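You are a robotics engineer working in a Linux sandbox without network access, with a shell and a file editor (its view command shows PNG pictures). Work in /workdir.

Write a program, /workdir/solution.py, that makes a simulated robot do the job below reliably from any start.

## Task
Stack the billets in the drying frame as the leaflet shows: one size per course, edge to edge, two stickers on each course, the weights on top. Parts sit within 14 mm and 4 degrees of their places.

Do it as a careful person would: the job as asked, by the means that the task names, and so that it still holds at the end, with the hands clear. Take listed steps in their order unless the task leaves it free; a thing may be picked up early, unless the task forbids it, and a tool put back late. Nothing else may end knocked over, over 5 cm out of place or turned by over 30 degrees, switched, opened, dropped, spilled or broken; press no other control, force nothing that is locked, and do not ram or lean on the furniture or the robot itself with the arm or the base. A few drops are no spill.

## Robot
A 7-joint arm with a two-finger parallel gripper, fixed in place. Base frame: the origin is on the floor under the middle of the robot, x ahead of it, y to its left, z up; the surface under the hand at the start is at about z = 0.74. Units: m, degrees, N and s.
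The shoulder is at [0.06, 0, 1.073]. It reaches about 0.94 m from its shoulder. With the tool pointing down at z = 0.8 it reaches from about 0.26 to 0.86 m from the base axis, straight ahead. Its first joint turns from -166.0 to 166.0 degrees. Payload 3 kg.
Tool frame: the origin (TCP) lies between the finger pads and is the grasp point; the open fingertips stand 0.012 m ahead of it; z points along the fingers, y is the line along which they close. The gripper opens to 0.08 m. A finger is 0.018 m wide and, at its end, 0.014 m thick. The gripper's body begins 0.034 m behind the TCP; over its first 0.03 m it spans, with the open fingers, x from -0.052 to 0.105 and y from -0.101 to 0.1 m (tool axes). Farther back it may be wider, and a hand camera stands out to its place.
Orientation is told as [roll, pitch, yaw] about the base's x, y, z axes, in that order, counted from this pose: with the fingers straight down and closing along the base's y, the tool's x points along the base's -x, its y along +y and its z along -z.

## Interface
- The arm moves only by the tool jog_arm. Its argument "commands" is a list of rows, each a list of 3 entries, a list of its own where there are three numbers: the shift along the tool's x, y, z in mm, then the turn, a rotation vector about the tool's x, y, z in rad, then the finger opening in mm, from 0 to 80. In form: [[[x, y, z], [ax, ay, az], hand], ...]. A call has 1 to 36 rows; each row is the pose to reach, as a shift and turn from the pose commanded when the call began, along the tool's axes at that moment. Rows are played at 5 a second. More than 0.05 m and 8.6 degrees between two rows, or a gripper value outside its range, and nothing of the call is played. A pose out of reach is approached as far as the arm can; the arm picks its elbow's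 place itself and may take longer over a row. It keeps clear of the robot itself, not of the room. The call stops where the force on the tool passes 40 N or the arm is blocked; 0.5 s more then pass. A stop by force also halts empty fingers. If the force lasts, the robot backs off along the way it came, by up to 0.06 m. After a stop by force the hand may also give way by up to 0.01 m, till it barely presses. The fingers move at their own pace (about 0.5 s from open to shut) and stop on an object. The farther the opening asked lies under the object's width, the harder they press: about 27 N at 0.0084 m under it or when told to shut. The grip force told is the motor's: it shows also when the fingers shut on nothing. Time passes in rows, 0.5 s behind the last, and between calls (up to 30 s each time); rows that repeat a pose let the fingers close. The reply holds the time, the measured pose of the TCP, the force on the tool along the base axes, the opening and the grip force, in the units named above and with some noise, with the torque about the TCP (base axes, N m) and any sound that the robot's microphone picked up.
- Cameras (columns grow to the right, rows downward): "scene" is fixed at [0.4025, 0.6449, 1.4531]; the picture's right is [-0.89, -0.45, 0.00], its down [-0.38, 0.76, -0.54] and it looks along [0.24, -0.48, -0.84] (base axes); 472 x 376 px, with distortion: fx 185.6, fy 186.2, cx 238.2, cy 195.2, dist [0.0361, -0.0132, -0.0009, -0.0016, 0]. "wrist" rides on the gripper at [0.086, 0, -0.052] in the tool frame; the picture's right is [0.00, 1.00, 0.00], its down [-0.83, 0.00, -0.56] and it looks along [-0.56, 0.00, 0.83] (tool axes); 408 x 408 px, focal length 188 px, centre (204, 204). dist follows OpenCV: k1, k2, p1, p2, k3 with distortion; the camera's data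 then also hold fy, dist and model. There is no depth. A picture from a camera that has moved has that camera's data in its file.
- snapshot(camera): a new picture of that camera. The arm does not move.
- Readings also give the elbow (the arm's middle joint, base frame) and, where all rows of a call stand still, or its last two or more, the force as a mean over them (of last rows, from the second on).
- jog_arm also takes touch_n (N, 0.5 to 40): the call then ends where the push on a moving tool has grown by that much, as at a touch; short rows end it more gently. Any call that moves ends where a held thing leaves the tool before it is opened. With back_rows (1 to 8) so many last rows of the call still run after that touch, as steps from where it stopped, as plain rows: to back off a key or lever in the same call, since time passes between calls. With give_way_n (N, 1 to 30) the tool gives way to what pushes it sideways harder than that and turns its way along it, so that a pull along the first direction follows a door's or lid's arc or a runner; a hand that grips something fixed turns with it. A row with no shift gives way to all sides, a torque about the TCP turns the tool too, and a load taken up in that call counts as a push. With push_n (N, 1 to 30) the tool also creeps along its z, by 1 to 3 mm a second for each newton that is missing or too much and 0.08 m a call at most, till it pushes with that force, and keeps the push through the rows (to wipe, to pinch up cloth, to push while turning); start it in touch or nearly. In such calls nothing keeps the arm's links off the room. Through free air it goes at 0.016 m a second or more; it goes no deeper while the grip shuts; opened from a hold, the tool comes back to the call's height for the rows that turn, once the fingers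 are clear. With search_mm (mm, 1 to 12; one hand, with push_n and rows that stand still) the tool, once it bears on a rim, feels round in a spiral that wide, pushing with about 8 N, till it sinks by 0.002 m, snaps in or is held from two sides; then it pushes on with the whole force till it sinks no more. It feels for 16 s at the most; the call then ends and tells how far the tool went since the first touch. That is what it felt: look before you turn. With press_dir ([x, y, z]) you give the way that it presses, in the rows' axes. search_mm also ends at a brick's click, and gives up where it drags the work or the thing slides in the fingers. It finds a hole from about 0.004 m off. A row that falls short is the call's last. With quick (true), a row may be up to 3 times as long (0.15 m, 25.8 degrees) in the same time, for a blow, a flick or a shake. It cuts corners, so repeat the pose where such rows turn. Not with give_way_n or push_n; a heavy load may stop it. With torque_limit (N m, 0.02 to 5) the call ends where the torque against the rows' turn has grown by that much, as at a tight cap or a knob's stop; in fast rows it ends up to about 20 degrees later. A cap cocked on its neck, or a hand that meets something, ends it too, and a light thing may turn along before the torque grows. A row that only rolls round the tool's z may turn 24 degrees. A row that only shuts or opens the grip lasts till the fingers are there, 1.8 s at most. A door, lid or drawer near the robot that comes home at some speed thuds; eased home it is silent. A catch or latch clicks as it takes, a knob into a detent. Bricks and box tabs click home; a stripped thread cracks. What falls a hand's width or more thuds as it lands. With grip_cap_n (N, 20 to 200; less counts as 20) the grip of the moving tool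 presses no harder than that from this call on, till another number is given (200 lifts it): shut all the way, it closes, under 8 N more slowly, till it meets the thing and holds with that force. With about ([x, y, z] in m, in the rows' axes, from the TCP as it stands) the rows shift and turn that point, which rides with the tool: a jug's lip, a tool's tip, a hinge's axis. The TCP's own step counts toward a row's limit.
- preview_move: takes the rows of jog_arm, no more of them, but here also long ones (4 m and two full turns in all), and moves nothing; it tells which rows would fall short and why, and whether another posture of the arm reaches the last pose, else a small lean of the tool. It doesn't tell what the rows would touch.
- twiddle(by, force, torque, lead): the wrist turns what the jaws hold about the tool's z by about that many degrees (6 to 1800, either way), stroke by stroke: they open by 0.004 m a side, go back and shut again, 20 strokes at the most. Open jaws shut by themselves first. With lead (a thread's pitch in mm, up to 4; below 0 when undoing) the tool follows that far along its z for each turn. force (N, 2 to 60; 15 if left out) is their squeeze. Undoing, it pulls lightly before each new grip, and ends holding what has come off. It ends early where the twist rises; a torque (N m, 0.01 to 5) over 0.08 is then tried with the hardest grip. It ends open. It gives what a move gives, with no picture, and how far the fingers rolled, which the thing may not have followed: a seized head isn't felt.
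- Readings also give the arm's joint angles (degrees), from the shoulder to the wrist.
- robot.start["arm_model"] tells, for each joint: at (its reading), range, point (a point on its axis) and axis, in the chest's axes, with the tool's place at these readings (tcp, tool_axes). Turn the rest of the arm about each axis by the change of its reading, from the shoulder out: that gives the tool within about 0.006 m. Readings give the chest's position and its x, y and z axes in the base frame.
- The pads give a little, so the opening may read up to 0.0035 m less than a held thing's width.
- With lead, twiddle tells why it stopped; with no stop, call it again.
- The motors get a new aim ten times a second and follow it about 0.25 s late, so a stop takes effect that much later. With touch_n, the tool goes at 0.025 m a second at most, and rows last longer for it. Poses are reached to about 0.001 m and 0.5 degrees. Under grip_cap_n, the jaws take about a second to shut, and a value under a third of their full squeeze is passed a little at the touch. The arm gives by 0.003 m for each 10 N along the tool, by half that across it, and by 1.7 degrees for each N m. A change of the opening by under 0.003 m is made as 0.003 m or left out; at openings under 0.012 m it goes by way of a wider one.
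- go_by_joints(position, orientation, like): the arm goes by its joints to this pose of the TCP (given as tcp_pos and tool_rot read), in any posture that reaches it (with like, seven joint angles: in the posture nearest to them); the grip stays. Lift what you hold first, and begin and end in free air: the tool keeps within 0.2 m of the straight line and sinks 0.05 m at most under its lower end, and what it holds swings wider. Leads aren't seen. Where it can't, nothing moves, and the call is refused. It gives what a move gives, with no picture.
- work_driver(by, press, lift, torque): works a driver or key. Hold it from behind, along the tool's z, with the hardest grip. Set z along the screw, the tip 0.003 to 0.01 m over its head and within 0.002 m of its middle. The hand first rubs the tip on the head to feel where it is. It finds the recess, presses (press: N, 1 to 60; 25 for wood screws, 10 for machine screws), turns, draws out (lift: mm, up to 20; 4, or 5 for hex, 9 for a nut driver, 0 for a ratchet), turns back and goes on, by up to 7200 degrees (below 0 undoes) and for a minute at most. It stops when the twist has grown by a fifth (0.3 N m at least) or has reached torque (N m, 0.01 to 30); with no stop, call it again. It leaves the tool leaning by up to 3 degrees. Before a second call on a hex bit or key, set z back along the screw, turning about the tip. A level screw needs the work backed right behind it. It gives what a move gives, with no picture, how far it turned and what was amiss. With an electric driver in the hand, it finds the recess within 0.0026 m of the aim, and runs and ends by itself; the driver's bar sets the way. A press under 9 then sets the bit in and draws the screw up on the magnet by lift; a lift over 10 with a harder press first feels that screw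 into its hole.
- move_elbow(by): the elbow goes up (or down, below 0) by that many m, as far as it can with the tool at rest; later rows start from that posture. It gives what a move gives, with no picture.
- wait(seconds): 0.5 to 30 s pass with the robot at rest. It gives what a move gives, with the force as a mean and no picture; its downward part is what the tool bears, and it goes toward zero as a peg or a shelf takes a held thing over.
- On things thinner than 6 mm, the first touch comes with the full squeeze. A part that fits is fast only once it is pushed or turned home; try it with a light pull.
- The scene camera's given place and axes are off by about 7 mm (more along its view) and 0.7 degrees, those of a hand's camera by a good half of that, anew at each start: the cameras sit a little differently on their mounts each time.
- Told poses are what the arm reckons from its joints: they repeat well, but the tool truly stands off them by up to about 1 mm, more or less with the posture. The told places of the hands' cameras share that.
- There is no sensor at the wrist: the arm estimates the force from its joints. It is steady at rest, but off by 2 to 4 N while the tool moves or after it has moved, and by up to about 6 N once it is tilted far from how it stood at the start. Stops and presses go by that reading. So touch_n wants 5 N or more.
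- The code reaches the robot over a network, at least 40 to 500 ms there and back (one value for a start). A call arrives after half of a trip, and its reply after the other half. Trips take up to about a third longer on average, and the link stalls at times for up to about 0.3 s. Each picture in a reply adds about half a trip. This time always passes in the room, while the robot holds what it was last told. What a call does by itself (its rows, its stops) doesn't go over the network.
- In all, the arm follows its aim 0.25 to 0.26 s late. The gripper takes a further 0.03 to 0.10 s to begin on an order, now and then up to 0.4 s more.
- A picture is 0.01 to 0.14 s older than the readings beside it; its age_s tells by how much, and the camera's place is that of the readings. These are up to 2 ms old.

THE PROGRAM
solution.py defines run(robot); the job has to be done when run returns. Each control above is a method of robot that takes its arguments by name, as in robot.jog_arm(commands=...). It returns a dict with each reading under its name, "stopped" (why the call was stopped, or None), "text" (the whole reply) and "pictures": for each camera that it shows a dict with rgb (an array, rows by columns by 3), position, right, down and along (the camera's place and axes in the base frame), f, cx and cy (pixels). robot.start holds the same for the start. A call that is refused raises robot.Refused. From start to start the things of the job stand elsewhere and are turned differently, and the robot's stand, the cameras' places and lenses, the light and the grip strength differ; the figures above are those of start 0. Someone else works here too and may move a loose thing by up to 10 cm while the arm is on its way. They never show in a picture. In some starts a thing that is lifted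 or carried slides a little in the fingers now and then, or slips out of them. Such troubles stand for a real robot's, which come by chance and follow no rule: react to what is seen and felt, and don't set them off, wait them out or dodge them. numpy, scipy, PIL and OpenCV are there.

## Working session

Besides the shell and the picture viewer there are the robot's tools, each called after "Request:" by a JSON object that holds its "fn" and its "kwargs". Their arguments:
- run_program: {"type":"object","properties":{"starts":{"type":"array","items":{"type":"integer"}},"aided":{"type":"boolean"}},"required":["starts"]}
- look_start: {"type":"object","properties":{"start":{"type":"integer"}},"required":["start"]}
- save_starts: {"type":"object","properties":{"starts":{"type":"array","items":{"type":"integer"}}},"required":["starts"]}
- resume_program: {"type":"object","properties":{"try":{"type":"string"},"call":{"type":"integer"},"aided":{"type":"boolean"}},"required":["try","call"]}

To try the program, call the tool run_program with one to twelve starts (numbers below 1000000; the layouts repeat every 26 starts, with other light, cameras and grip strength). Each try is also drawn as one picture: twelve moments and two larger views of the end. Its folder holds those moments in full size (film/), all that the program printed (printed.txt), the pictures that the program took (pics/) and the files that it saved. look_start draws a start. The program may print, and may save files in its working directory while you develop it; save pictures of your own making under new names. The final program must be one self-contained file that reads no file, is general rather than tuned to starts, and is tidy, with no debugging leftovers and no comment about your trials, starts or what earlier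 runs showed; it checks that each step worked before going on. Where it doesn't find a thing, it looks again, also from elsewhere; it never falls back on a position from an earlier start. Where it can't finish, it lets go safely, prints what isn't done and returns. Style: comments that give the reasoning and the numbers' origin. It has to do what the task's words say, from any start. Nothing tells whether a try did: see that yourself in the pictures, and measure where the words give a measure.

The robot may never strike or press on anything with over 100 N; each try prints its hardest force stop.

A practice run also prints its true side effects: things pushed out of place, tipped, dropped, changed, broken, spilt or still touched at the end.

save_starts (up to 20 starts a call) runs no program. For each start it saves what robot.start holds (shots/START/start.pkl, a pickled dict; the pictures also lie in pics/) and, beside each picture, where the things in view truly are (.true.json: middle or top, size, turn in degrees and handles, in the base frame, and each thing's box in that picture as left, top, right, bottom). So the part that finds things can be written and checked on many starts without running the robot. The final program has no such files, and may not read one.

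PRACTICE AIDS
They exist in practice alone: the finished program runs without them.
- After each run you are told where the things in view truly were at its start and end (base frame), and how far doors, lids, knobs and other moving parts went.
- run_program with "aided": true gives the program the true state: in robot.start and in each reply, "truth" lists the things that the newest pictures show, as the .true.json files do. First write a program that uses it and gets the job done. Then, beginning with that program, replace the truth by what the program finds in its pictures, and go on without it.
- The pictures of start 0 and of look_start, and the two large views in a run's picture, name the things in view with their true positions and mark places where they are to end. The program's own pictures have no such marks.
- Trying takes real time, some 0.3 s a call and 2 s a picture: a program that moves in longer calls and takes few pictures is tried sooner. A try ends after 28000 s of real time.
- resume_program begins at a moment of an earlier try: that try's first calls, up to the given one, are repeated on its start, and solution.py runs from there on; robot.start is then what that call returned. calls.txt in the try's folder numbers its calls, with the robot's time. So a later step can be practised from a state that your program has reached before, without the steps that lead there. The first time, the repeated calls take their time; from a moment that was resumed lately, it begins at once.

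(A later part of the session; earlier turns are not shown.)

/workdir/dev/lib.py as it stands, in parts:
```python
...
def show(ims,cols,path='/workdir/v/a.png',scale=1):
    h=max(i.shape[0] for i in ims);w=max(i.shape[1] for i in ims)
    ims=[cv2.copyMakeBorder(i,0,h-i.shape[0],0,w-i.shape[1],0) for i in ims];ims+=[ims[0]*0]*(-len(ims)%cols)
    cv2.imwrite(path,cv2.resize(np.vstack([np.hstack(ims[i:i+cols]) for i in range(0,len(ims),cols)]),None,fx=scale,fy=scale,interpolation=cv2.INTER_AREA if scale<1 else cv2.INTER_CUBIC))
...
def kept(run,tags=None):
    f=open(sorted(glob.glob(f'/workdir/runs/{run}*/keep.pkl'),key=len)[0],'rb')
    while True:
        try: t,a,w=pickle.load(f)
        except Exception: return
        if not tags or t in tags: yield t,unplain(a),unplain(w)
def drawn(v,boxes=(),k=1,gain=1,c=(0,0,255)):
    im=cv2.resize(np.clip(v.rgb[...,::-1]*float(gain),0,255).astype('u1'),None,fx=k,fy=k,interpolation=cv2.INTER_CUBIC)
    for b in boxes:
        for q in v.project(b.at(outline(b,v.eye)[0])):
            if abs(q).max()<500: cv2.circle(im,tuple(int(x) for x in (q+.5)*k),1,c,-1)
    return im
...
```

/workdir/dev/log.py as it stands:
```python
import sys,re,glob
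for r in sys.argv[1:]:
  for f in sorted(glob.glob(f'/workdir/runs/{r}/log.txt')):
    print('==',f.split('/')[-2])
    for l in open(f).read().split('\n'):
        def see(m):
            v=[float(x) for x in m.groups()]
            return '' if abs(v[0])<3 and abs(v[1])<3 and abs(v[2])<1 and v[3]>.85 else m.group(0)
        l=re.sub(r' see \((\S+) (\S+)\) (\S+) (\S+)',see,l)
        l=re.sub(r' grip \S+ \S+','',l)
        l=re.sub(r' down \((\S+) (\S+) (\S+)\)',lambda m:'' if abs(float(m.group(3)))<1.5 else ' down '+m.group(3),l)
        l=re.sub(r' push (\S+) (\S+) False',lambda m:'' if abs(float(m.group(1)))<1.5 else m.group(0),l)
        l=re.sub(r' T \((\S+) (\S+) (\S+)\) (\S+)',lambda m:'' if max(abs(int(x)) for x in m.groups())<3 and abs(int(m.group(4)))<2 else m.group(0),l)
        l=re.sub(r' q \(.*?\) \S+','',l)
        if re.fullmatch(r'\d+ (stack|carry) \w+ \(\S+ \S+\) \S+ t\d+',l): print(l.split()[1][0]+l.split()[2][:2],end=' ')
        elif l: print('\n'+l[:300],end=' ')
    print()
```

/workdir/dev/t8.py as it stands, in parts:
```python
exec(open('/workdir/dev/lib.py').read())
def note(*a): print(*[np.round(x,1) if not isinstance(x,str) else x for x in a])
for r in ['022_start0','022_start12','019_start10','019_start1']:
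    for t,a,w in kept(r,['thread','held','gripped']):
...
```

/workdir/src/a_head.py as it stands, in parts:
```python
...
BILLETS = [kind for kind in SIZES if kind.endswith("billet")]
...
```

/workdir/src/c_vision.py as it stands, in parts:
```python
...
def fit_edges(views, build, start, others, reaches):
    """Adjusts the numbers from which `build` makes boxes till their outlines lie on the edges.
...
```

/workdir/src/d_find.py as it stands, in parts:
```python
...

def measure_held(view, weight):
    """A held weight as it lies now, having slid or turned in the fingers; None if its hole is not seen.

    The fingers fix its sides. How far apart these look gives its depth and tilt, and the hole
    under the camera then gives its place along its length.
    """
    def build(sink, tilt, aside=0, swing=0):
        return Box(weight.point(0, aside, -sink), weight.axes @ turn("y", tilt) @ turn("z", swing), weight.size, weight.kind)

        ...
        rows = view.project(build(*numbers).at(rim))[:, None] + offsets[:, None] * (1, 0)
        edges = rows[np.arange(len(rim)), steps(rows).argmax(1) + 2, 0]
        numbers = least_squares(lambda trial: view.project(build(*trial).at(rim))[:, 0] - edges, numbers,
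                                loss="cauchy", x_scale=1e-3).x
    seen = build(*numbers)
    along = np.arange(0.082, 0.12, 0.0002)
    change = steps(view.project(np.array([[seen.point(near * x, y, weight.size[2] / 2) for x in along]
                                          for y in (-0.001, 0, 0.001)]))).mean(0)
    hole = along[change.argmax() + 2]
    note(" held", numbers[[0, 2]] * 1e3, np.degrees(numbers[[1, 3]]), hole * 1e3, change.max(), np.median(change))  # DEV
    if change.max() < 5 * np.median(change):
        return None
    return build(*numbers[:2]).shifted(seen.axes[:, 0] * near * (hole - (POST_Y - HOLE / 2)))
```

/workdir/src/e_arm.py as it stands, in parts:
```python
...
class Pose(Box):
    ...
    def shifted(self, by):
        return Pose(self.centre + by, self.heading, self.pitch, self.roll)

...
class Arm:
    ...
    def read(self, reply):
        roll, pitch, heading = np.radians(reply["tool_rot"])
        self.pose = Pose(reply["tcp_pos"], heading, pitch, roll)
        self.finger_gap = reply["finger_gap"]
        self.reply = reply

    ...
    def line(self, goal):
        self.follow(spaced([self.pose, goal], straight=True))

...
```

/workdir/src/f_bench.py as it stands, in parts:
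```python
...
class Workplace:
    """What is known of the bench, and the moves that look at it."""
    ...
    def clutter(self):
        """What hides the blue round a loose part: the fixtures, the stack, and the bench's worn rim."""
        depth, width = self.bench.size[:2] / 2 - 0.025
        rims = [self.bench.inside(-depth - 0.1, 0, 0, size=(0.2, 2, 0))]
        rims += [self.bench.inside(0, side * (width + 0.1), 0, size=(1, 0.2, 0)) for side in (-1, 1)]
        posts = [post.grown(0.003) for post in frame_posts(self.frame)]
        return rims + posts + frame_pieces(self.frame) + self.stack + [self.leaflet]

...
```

```bash
cd /workdir && cat > dev/t10.py <<'EOF'
exec(open('/workdir/dev/lib.py').read())
src=open('/workdir/src/d_find.py').read()
src=src[src.index('def measure_held'):].replace('    hole = along','    PROF.append((along,change))\n    hole = along')
exec(src);PROF=[];ims=[]
for r in ['022_start0','022_start12','019_start10','019_start1']:
    for t,a,w in kept(r,['thread','held']):
        if a[1].kind=='weight':
            pitch=np.degrees(np.arccos(-a[0].tool.axes[2,2]))
            if pitch>20:
                measure_held(a[0],a[1]);al,ch=PROF[-1]
                im=drawn(a[0],k=2,gain=1.8)[560:,260:560].copy()
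                pl=np.full((120,300,3),255,'u1')
                cv2.polylines(pl,[np.c_[(al[2:-2]-.082)/.038*300,119-ch/ch.max()*110].astype('i4')],False,(0,0,0))
                x=int((.0985-.082)/.038*300);cv2.line(pl,(x,0),(x,120),(0,0,255))
                cv2.putText(pl,'%s %s %.0f/%.1f'%(r[4:],t,ch.max(),np.median(ch)),(2,12),0,.45,(200,0,0))
                ims.append(np.vstack([im,pl]))
print(len(ims));show(ims[:18],6)
EOF
python dev/t10.py; python dev/log.py '022_*' | cut -c1-260
```

```text
18
== 022_start0

survey 0.91 {} ssq cwe 
1 drag wei (761 51) 12 t178 top (-0.18 0.42 1.3) dragged (5.0 -0.80 -0.30) (1.6 -2.6 19.6) None ssq 
2 carry wei (730 91) 14 t273 see (-0.18 0.73) 0.08 0.82 ssq 
3 stack squ (410 -542) 0 t382 T (3 1 0) 0 
4 carry wei (398 -213) 0 t446 see (-0.91 -0.12) 0.03 0.74 down 4.0 
4 drag wid (439 -292) 0 t494 top (0.17 0.39 0.10) dragged (-0.06 -1.6 -0.20) (0.70 -3.1 9.3) None ssq 
5 stack sti (630 -211) 22 t615 see (-1.3 1.0) -0.28 0.62 
6 stack sti (683 -221) 22 t660 see (-1.9 -1.6) 0.19 0.74 sna sna sna 
10 drag nar (436 -139) 0 t877 see (1.4 -0.50) -0.10 0.80 top (-0.02 -0.07 -0.00) dragged (-0.04 0.27 -0.40) (-1.0 1.2 7.7) None 
10 stack nar (459 -160) -7 t903 see (-4.3 3.0) 0.23 1.0 
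TROUBLE a finger came down on something (456.3 -158.3 766.3) (-0.50 -1.1 1.8) 923.5 () 
resurvey {} ((weight (385.5 332.6) 14.0)) sna 
11 stack sti (656 340) 22 t1059 see (0.02 -1.7) -0.20 0.72 down 2.2 
12 stack sti (690 485) 22 t1102 see (2.5 1.0) -0.06 0.72 T (-2 1 -4) 0 down 3.0 swi swi cwi 
15 stack wid (365 -316) 0 t1292 see (-3.6 -0.11) -0.45 1.0 
16 stack sti (799 -300) 22 t1379 T (-2 -1 -3) 0 down 2.9 
17 drag sti (794 334) 12 t1419 see (-0.02 1.1) -0.12 0.73 top (0.15 -0.30 0.31) dragged (2.5 1.3 -0.30) (3.9 -1.1 8.1) None 
17 stack sti (719 334) 22 t1446 see (2.6 -3.0) 0.37 0.66 T (1 1 -34) 0 
18 stack wei (385 332) 22 t1485 see (3.0 -0.33) 0.09 0.97 thread 0 (0.60 -2.1 -2.8) thread 0 (0.70 -1.0 -0.40) 
TROUBLE the part did not come to rest where it should (429.1 62.7 922.7) (1.4 -1.6 -5.3) 1523.7 () 
resurvey {} ((weight (404.5 332.7) 14.0)) 
18 stack wei (404 332) 22 t1585 thread 0 (-1.0 -1.8 -5.2) thread 0 (0.90 -1.9 -5.3) down 11.0 
19 stack wei (404 490) 22 t1629 thread 0 (-1.0 -1.7 -5.1) thread 0 (-1.1 0.60 -5.4) 
TROUBLE the part did not come to rest where it should (628.9 60.3 923.6) (0.20 0.60 -6.3) 1668.4 () 
resurvey {} ((weight (405.8 490.1) 14.0)) 
19 stack wei (405 490) 22 t1731 thread 0 (-0.60 -0.70 -5.0) thread 0 (0.10 -1.1 -6.4) 
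== 022_start1

 unwind (-32.4 -30.6 -46.4 127.0 -22.7 76.1 19.3) unwind (-49.2 -30.3 46.3 126.9 22.1 76.1 71.2) 
survey 0.91 {} ssq cwe ssq cst 
2 drag wei (778 80) 0 t289 top (-0.09 0.46 0.80) dragged (3.1 0.66 -0.30) (-0.60 2.1 19.4) None cwe ssq ssq 
4 stack squ (540 -548) 0 t484 unwind (61.7 -35.9 -52.2 126.4 -27.8 78.8 -160.8) T (-2 0 -3) -1 down 2.4 T (-3 0 0) 0 T (-3 0 0) 0 sst 
6 stack sti (620 -199) 22 t621 see (-1.6 -0.35) -0.81 0.72 sna 
8 stack nar (414 -420) 0 t707 see (-2.0 -0.11) -0.01 0.85 
9 stack nar (513 648) 7 t769 T (-4 0 0) 0 T (-3 1 0) 0 
10 carry wei (425 -207) -14 t835 see (-1.1 -0.25) 0.03 0.78 
TROUBLE stopped in row 7: the held thing left the tool; the commande (422.8 -208.5 964.3) (-0.20 0.00 0.90) 861.0 (heard: thud) 
resurvey {} ((weight (426.3 -207.4) 14.0)) cwe 
10 drag nar (442 -137) 0 t948 see (0.50 -0.26) 0.16 0.75 top (0.46 -0.17 -0.50) dragged (-0.07 0.09 -0.10) (-1.1 3.4 8.3) None 
10 stack nar (445 -193) 14 t972 see (-0.11 3.6) 1.7 1.0 down 2.1 T (-3 1 0) 0 T (-4 0 0) 0 T (-3 0 0) 0 
11 stack sti (659 302) 22 t1056 see (-1.9 -1.8) -0.19 0.62 
12 stack sti (720 -388) 22 t1095 see (3.2 -0.71) -0.24 0.64 swi 
14 stack wid (425 553) 0 t1176 T (-3 0 0) -1 
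15 drag wid (413 237) 25 t1242 top (0.47 -0.30 -0.11) dragged (-0.49 -0.15 -0.20) (-2.3 -2.3 8.3) None 
15 stack wid (410 267) 0 t1268 see (1.5 -5.8) 0.26 0.89 
16 stack sti (766 325) 22 t1354 see (1.6 -0.11) 0.04 0.54 
TROUBLE a sticker is not where it was (766.8 323.5 988.4) (0.50 -1.2 1.7) 1358.2 () 
resurvey {} () 
16 stack sti (766 324) 22 t1401 see (-2.1 0.68) -0.24 0.54 
TROUBLE a sticker is not where it was (767.0 322.4 988.9) (-0.50 -0.10 1.4) 1409.3 () 
resurvey {} () 
16 stack sti (766 324) 22 t1452 see (1.6 -0.05) -0.18 0.58 
TROUBLE a sticker is not where it was (767.5 322.0 988.0) (0.20 -0.20 1.3) 1460.8 () 
resurvey {} () 
16 stack sti (766 325) 22 t1504 see (1.9 -3.1) 0.05 0.54 
TROUBLE a sticker is not where it was (766.7 322.2 988.5) (-1.9 0.70 1.8) 1512.0 () 
resurvey {} () 
16 stack sti (766 325) 22 t1554 see (1.8 -3.2) 0.07 0.58 
TROUBLE a sticker is not where it was (767.2 323.6 989.9) (0.60 -0.30 2.2) 1563.0 () 
resurvey {} () 
== 022_start12

 unwind (-12.9 -30.8 47.4 126.6 22.9 76.8 -19.3) unwind (-32.6 -30.0 -46.4 126.6 -21.8 76.4 18.7) 
survey 0.91 {} cst cna ssq cwi ssq ssq ssq cwe 
4 drag squ (645 48) 0 t507 see (-0.07 4.0) 1.9 0.77 see (-0.97 2.1) 1.8 0.36 top (0.08 0.42 -0.50) dragged (0.74 -0.20 0.00) (0.20 0.30 7.8) None 
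4 stack squ (650 22) 0 t532 see (0.51 -5.6) -3.7 1.0 sst sst sna sna sna 
10 stack nar (149 -754) 0 t890 unwind (-101.3 -32.0 48.5 126.7 24.3 76.9 -119.1) sst sst swi 
TROUBLE a finger came down on something (149.6 -390.3 757.6) (0.00 -0.40 1.7) 1085.6 () 
resurvey {} () swi swi swi 
16 drag sti (403 -672) 0 t1333 top (-0.05 -0.20 -0.50) dragged (0.57 -1.1 0.00) (0.90 -1.2 9.9) None 
16 stack sti (380 -654) 22 t1358 T (0 0 -34) 0 
17 drag sti (760 -300) 0 t1397 see (-0.12 -0.79) -0.36 0.81 see (0.19 -0.70) 0.15 0.69 top (0.24 -0.01 -0.60) dragged (1.4 -1.5 0.20) (-0.10 -2.4 8.0) None 
17 stack sti (742 -281) 22 t1426 T (0 0 -34) 0 
18 stack wei (516 -49) 22 t1466 thread 0 (-2.1 -0.60 -4.2) thread 0 (-0.80 -1.0 -5.0) 
19 drag wei (584 -519) 0 t1507 top (-0.30 0.37 0.50) dragged (2.3 -4.2 -0.20) (0.20 -6.1 16.6) None 
19 stack wei (600 -445) 22 t1534 see (-0.23 -4.0) 0.06 0.90 see (0.49 -0.50) 0.11 0.81 thread 0 (-1.5 -2.0 -5.4) thread 0 (-1.0 -1.4 -3.9) down 11.0 
== 022_start19

 unwind (-34.2 -29.9 -45.1 127.2 -21.6 75.6 18.5) 
survey 0.90 {} csq cna ssq ssq 
2 stack squ (439 -455) 0 t288 T (0 0 -3) 0 down 2.9 ssq 
4 stack squ (474 -646) 0 t412 down 1.6 sst 
== 022_start3

 unwind (-2.6 -35.4 -51.7 126.5 -27.6 78.3 23.4) 
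survey 0.92 {} ssq 
1 drag wid (431 188) 0 t140 top (0.39 0.19 -0.20) dragged (-51.5 3.9 0.00) (-1.6 -0.60 1.3) stopped in row 7: the force on the tool passed its limit at 40 N (the readings are from after the stop); the commanded pose is now the measured one 
1 drag wid (432 189) 0 t165 top (0.25 0.18 0.40) dragged (0.40 0.32 0.00) (-1.0 -0.80 8.0) None 
1 stack squ (400 287) 0 t189 unwind (-100.5 33.9 129.5 126.5 -26.2 78.0 90.2) cna cwi 
TROUBLE the part did not come to rest where it should (624.2 -441.2 776.6) (0.10 -0.60 1.1) 336.5 () 
resurvey {} ((wide billet (488.2 185.0) 18.0)) cwi 
TROUBLE the part did not come to rest where it should (623.5 -441.5 776.5) (1.1 -0.70 2.3) 441.4 () 
resurvey {} ((wide billet (488.6 184.8) 18.0)) cwi 
TROUBLE the part did not come to rest where it should (623.3 -442.2 776.2) (-0.50 0.00 0.80) 546.9 () unwind (7.4 -28.2 43.2 127.0 19.5 75.4 -16.8) 
resurvey {} ((wide billet (487.9 183.8) 18.0)) 
2 drag wei (777 62) 0 t616 top (0.48 -0.03 -0.10) dragged (5.6 1.7 0.00) (5.2 2.6 17.1) None 
2 carry wei (736 35) 0 t651 see (-3.6 2.3) 0.23 0.87 see (-2.3 -0.61) 0.09 0.81 cwi 
2 stack squ (422 -401) 0 t731 unwind (70.3 34.3 -129.5 126.8 26.7 78.0 -73.3) 
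== 022_start7

 unwind (-54.7 -29.6 -46.2 126.4 -21.8 76.4 18.7) unwind (-55.5 -34.4 50.7 126.5 26.5 78.1 67.5) 
survey 0.91 {} ssq ssq 
2 carry nar (483 -126) 0 t218 unwind (54.2 -40.0 -55.0 125.8 -32.5 81.5 -168.5) cwi 
2 stack squ (540 -351) 0 t317 T (-2 0 -4) 0 down 3.3 T (-3 0 0) 0 
3 stack squ (473 486) 0 t382 unwind (-68.8 -44.4 57.3 125.0 35.9 84.4 72.3) 
4 stack squ (555 -540) 0 t462 T (-3 0 0) 0 down 1.8 T (-3 1 0) 0 
TROUBLE the arm fell short (309.4 65.2 936.6) (2.5 2.0 -0.40) 538.6 (out of reach, approached as far as the arm can: row 3 (row 3: the arm would meet the robot's body; short by 0.026 m and 0.0 degrees)) unwind (112.9 -29.4 -45.7 126.6 -21.3 76.1 17.9) 
resurvey {} ((sticker (824.1 392.9) 16.0)) 
TROUBLE the arm fell short (310.9 65.4 934.9) (2.6 0.50 1.2) 600.4 (out of reach, approached as far as the arm can: row 3 (row 3: the arm would meet the robot's body; short by 0.026 m and 0.0 degrees)) unwind (111.5 -29.4 -44.6 127.0 -20.8 75.7 17.6) 
resurvey {} () 
TROUBLE the arm fell short (310.7 65.0 934.2) (0.70 2.3 1.5) 663.5 (out of reach, approached as far as the arm can: row 3 (row 3: the arm would meet the robot's body; short by 0.024 m and 0.0 degrees)) unwind (110.7 -29.0 -44.1 127.1 -20.5 75.5 17.4) 
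resurvey {} () 
TROUBLE the arm fell short (310.7 64.9 935.0) (2.3 0.30 0.00) 725.0 (out of reach, approached as far as the arm can: row 3 (row 3: the arm would meet the robot's body; short by 0.026 m and 0.0 degrees)) unwind (111.5 -29.2 -44.8 126.9 -20.7 75.7 17.6) 
resurvey {} () 
TROUBLE the arm fell short (310.0 65.0 938.0) (1.6 0.10 -0.90) 785.9 (out of reach, approached as far as the arm can: row 3 (row 3: the arm would meet the robot's body; short by 0.027 m and 0.0 degrees)) unwind (112.2 -29.2 -45.2 126.5 -21.0 76.2 18.2) 
resurvey {} () 
TROUBLE the arm fell short (310.4 65.3 935.9) (1.5 1.4 0.80) 849.0 (out of reach, approached as far as the arm can: row 3 (row 3: the arm would meet the robot's body; short by 0.025 m and 0.0 degrees)) unwind (111.5 -29.4 -44.9 126.9 -20.6 75.7 17.4) 
resurvey {} () 
```

View /workdir/v/a.png

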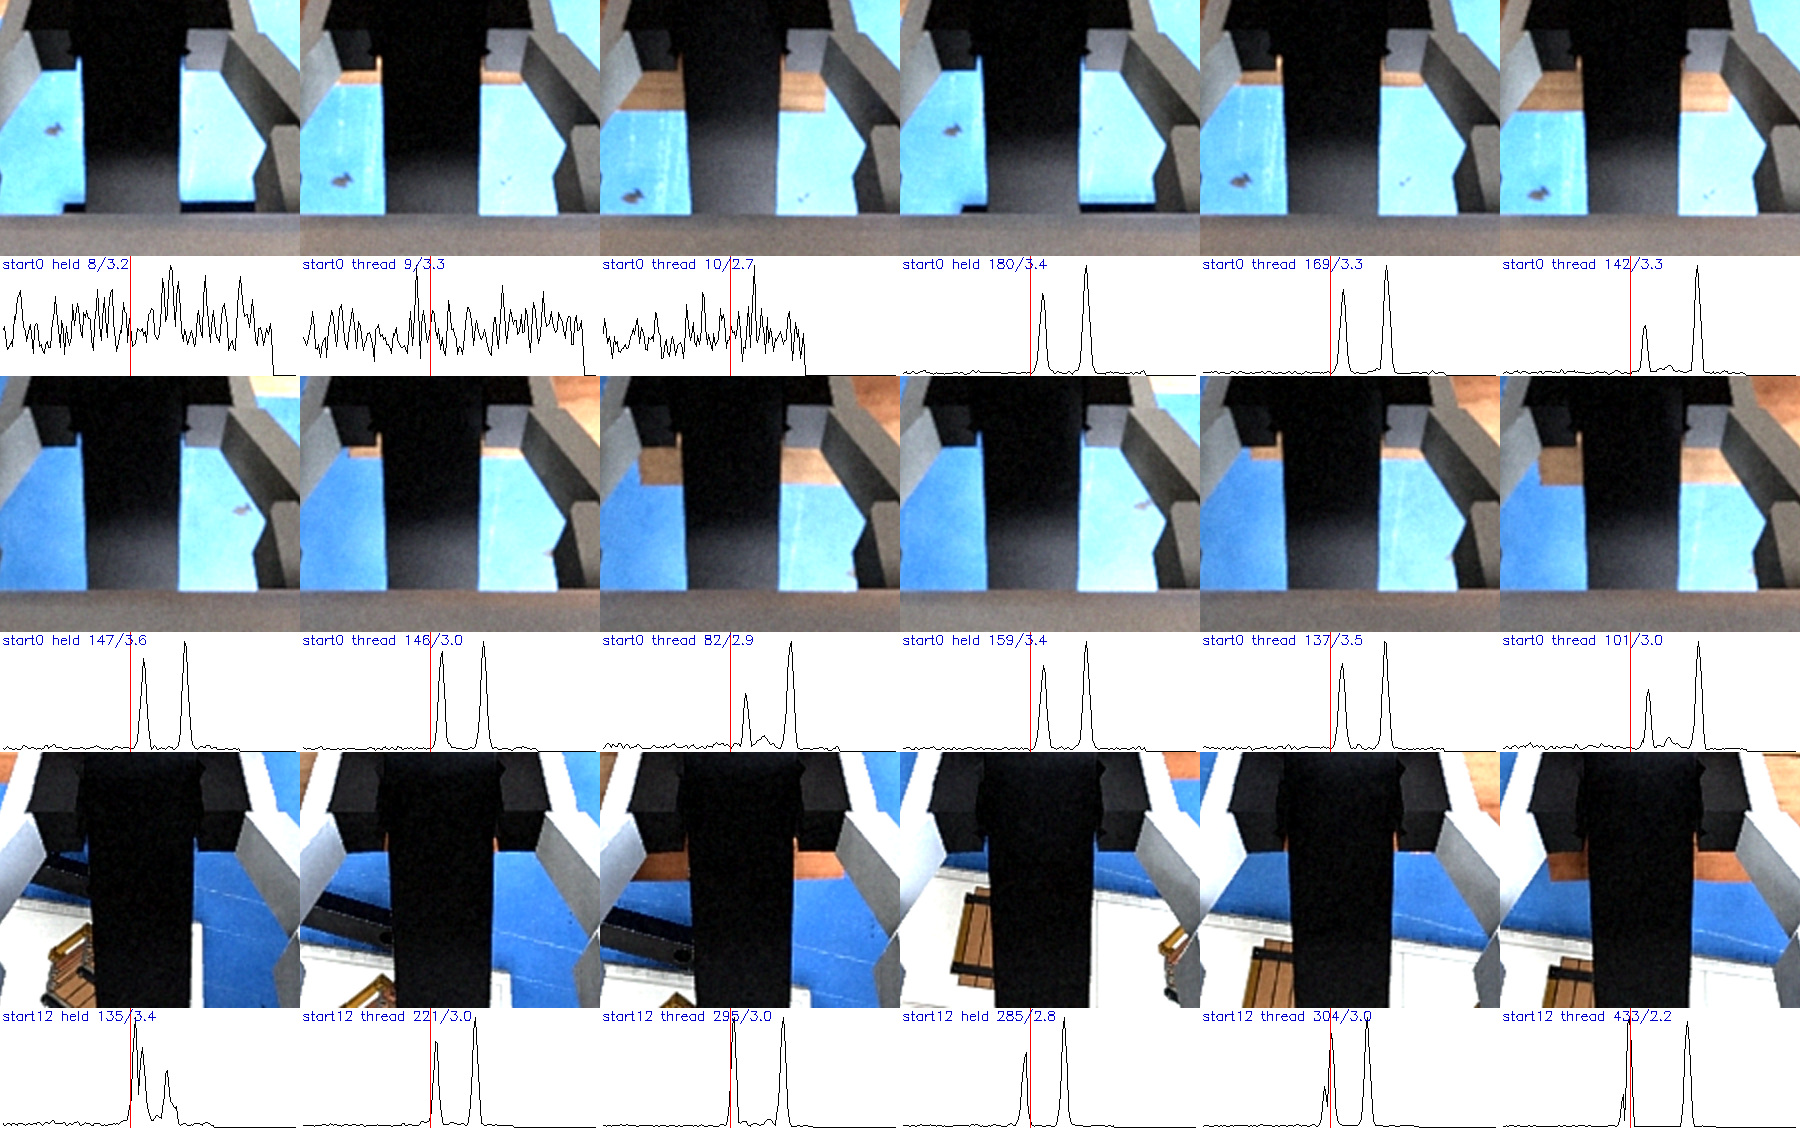

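```bash
cd /workdir && cat > dev/t11.py <<'EOF'
exec(open('/workdir/dev/lib.py').read())
ims=[]
for r in ['022_start0','022_start12','022_start1','022_start7']:
    o=[]
    for t,(v,part,stack),(frame,bench,leaflet,loose) in kept(r,['placed','course']):
        w=Workplace.__new__(Workplace);w.frame,w.bench,w.leaflet,w.loose=frame,bench,leaflet,loose
        if part.kind not in BILLETS: continue
        if t=='placed': parts=stack[-1:]
        else: parts=[p for p in stack if p.kind==part.kind]
        for p in parts:
            w.stack=[q for q in stack if q is not p]
            others=loose+w.clutter()
            n,m,e=fit_edges([v],lambda n:[p.shifted(p.axes[:,0]*n[0])],[0],others,(8,4))
            o.append('%s%d:%d/%d %.0f'%(t[0],len(stack),(m[e]<2).sum(),e.sum(),n[0]*1e3))
        if r=='022_start12' and len(stack) in(1,5,9,11,15,16): ims.append(drawn(v,parts))
    print(r,'; '.join(o))
show(ims[:10],5)
EOF
python dev/t11.py
```

```text
022_start0 p1:0/0 0; p2:0/0 -0; p3:4/4 1; p4:4/4 3; p5:4/4 2; c5:5/5 1; c5:0/0 0; c5:0/0 0; c5:0/0 0; c5:6/6 2; p8:0/0 -1; p9:5/5 1; p10:5/5 -0; p11:10/10 2; c11:0/0 0; c11:0/0 0; c11:0/0 0; c11:0/0 0; p14:0/0 0; p15:0/0 0; p16:0/0 0; c16:7/7 1; c16:0/0 0; c16:7/7 1
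022_start12 p1:4/4 2; p2:4/4 2; p3:4/4 1; p4:4/4 0; p5:4/4 1; c5:4/4 2; c5:0/0 0; c5:0/0 0; c5:0/0 0; c5:8/8 -1; p8:0/0 0; p9:4/4 -1; p10:0/0 0; p11:0/0 0; c11:0/0 0; c11:0/0 0; c11:0/0 0; c11:10/10 -2; p14:0/0 0; p15:0/0 0; p16:0/0 0; c16:7/7 0; c16:0/0 0; c16:13/13 -1
022_start1 p1:4/4 -0; p2:4/4 -1; p3:4/4 0; p4:4/4 -1; p5:2/2 -2; c5:8/8 0; c5:0/0 0; c5:0/0 0; c5:0/0 0; c5:6/6 -2; p8:0/0 0; p9:5/5 -1; p10:10/10 -4; p11:10/10 -3; c11:10/10 -1; c11:0/0 0; c11:0/0 0; c11:0/0 0; p14:0/0 0; p15:0/0 0; p16:0/0 0; c16:14/14 -3; c16:14/14 -3; c16:13/13 -2
022_start7 p1:4/4 -0; p2:1/1 -0; p3:8/8 -3; p4:8/8 -0; p5:8/8 -3
```

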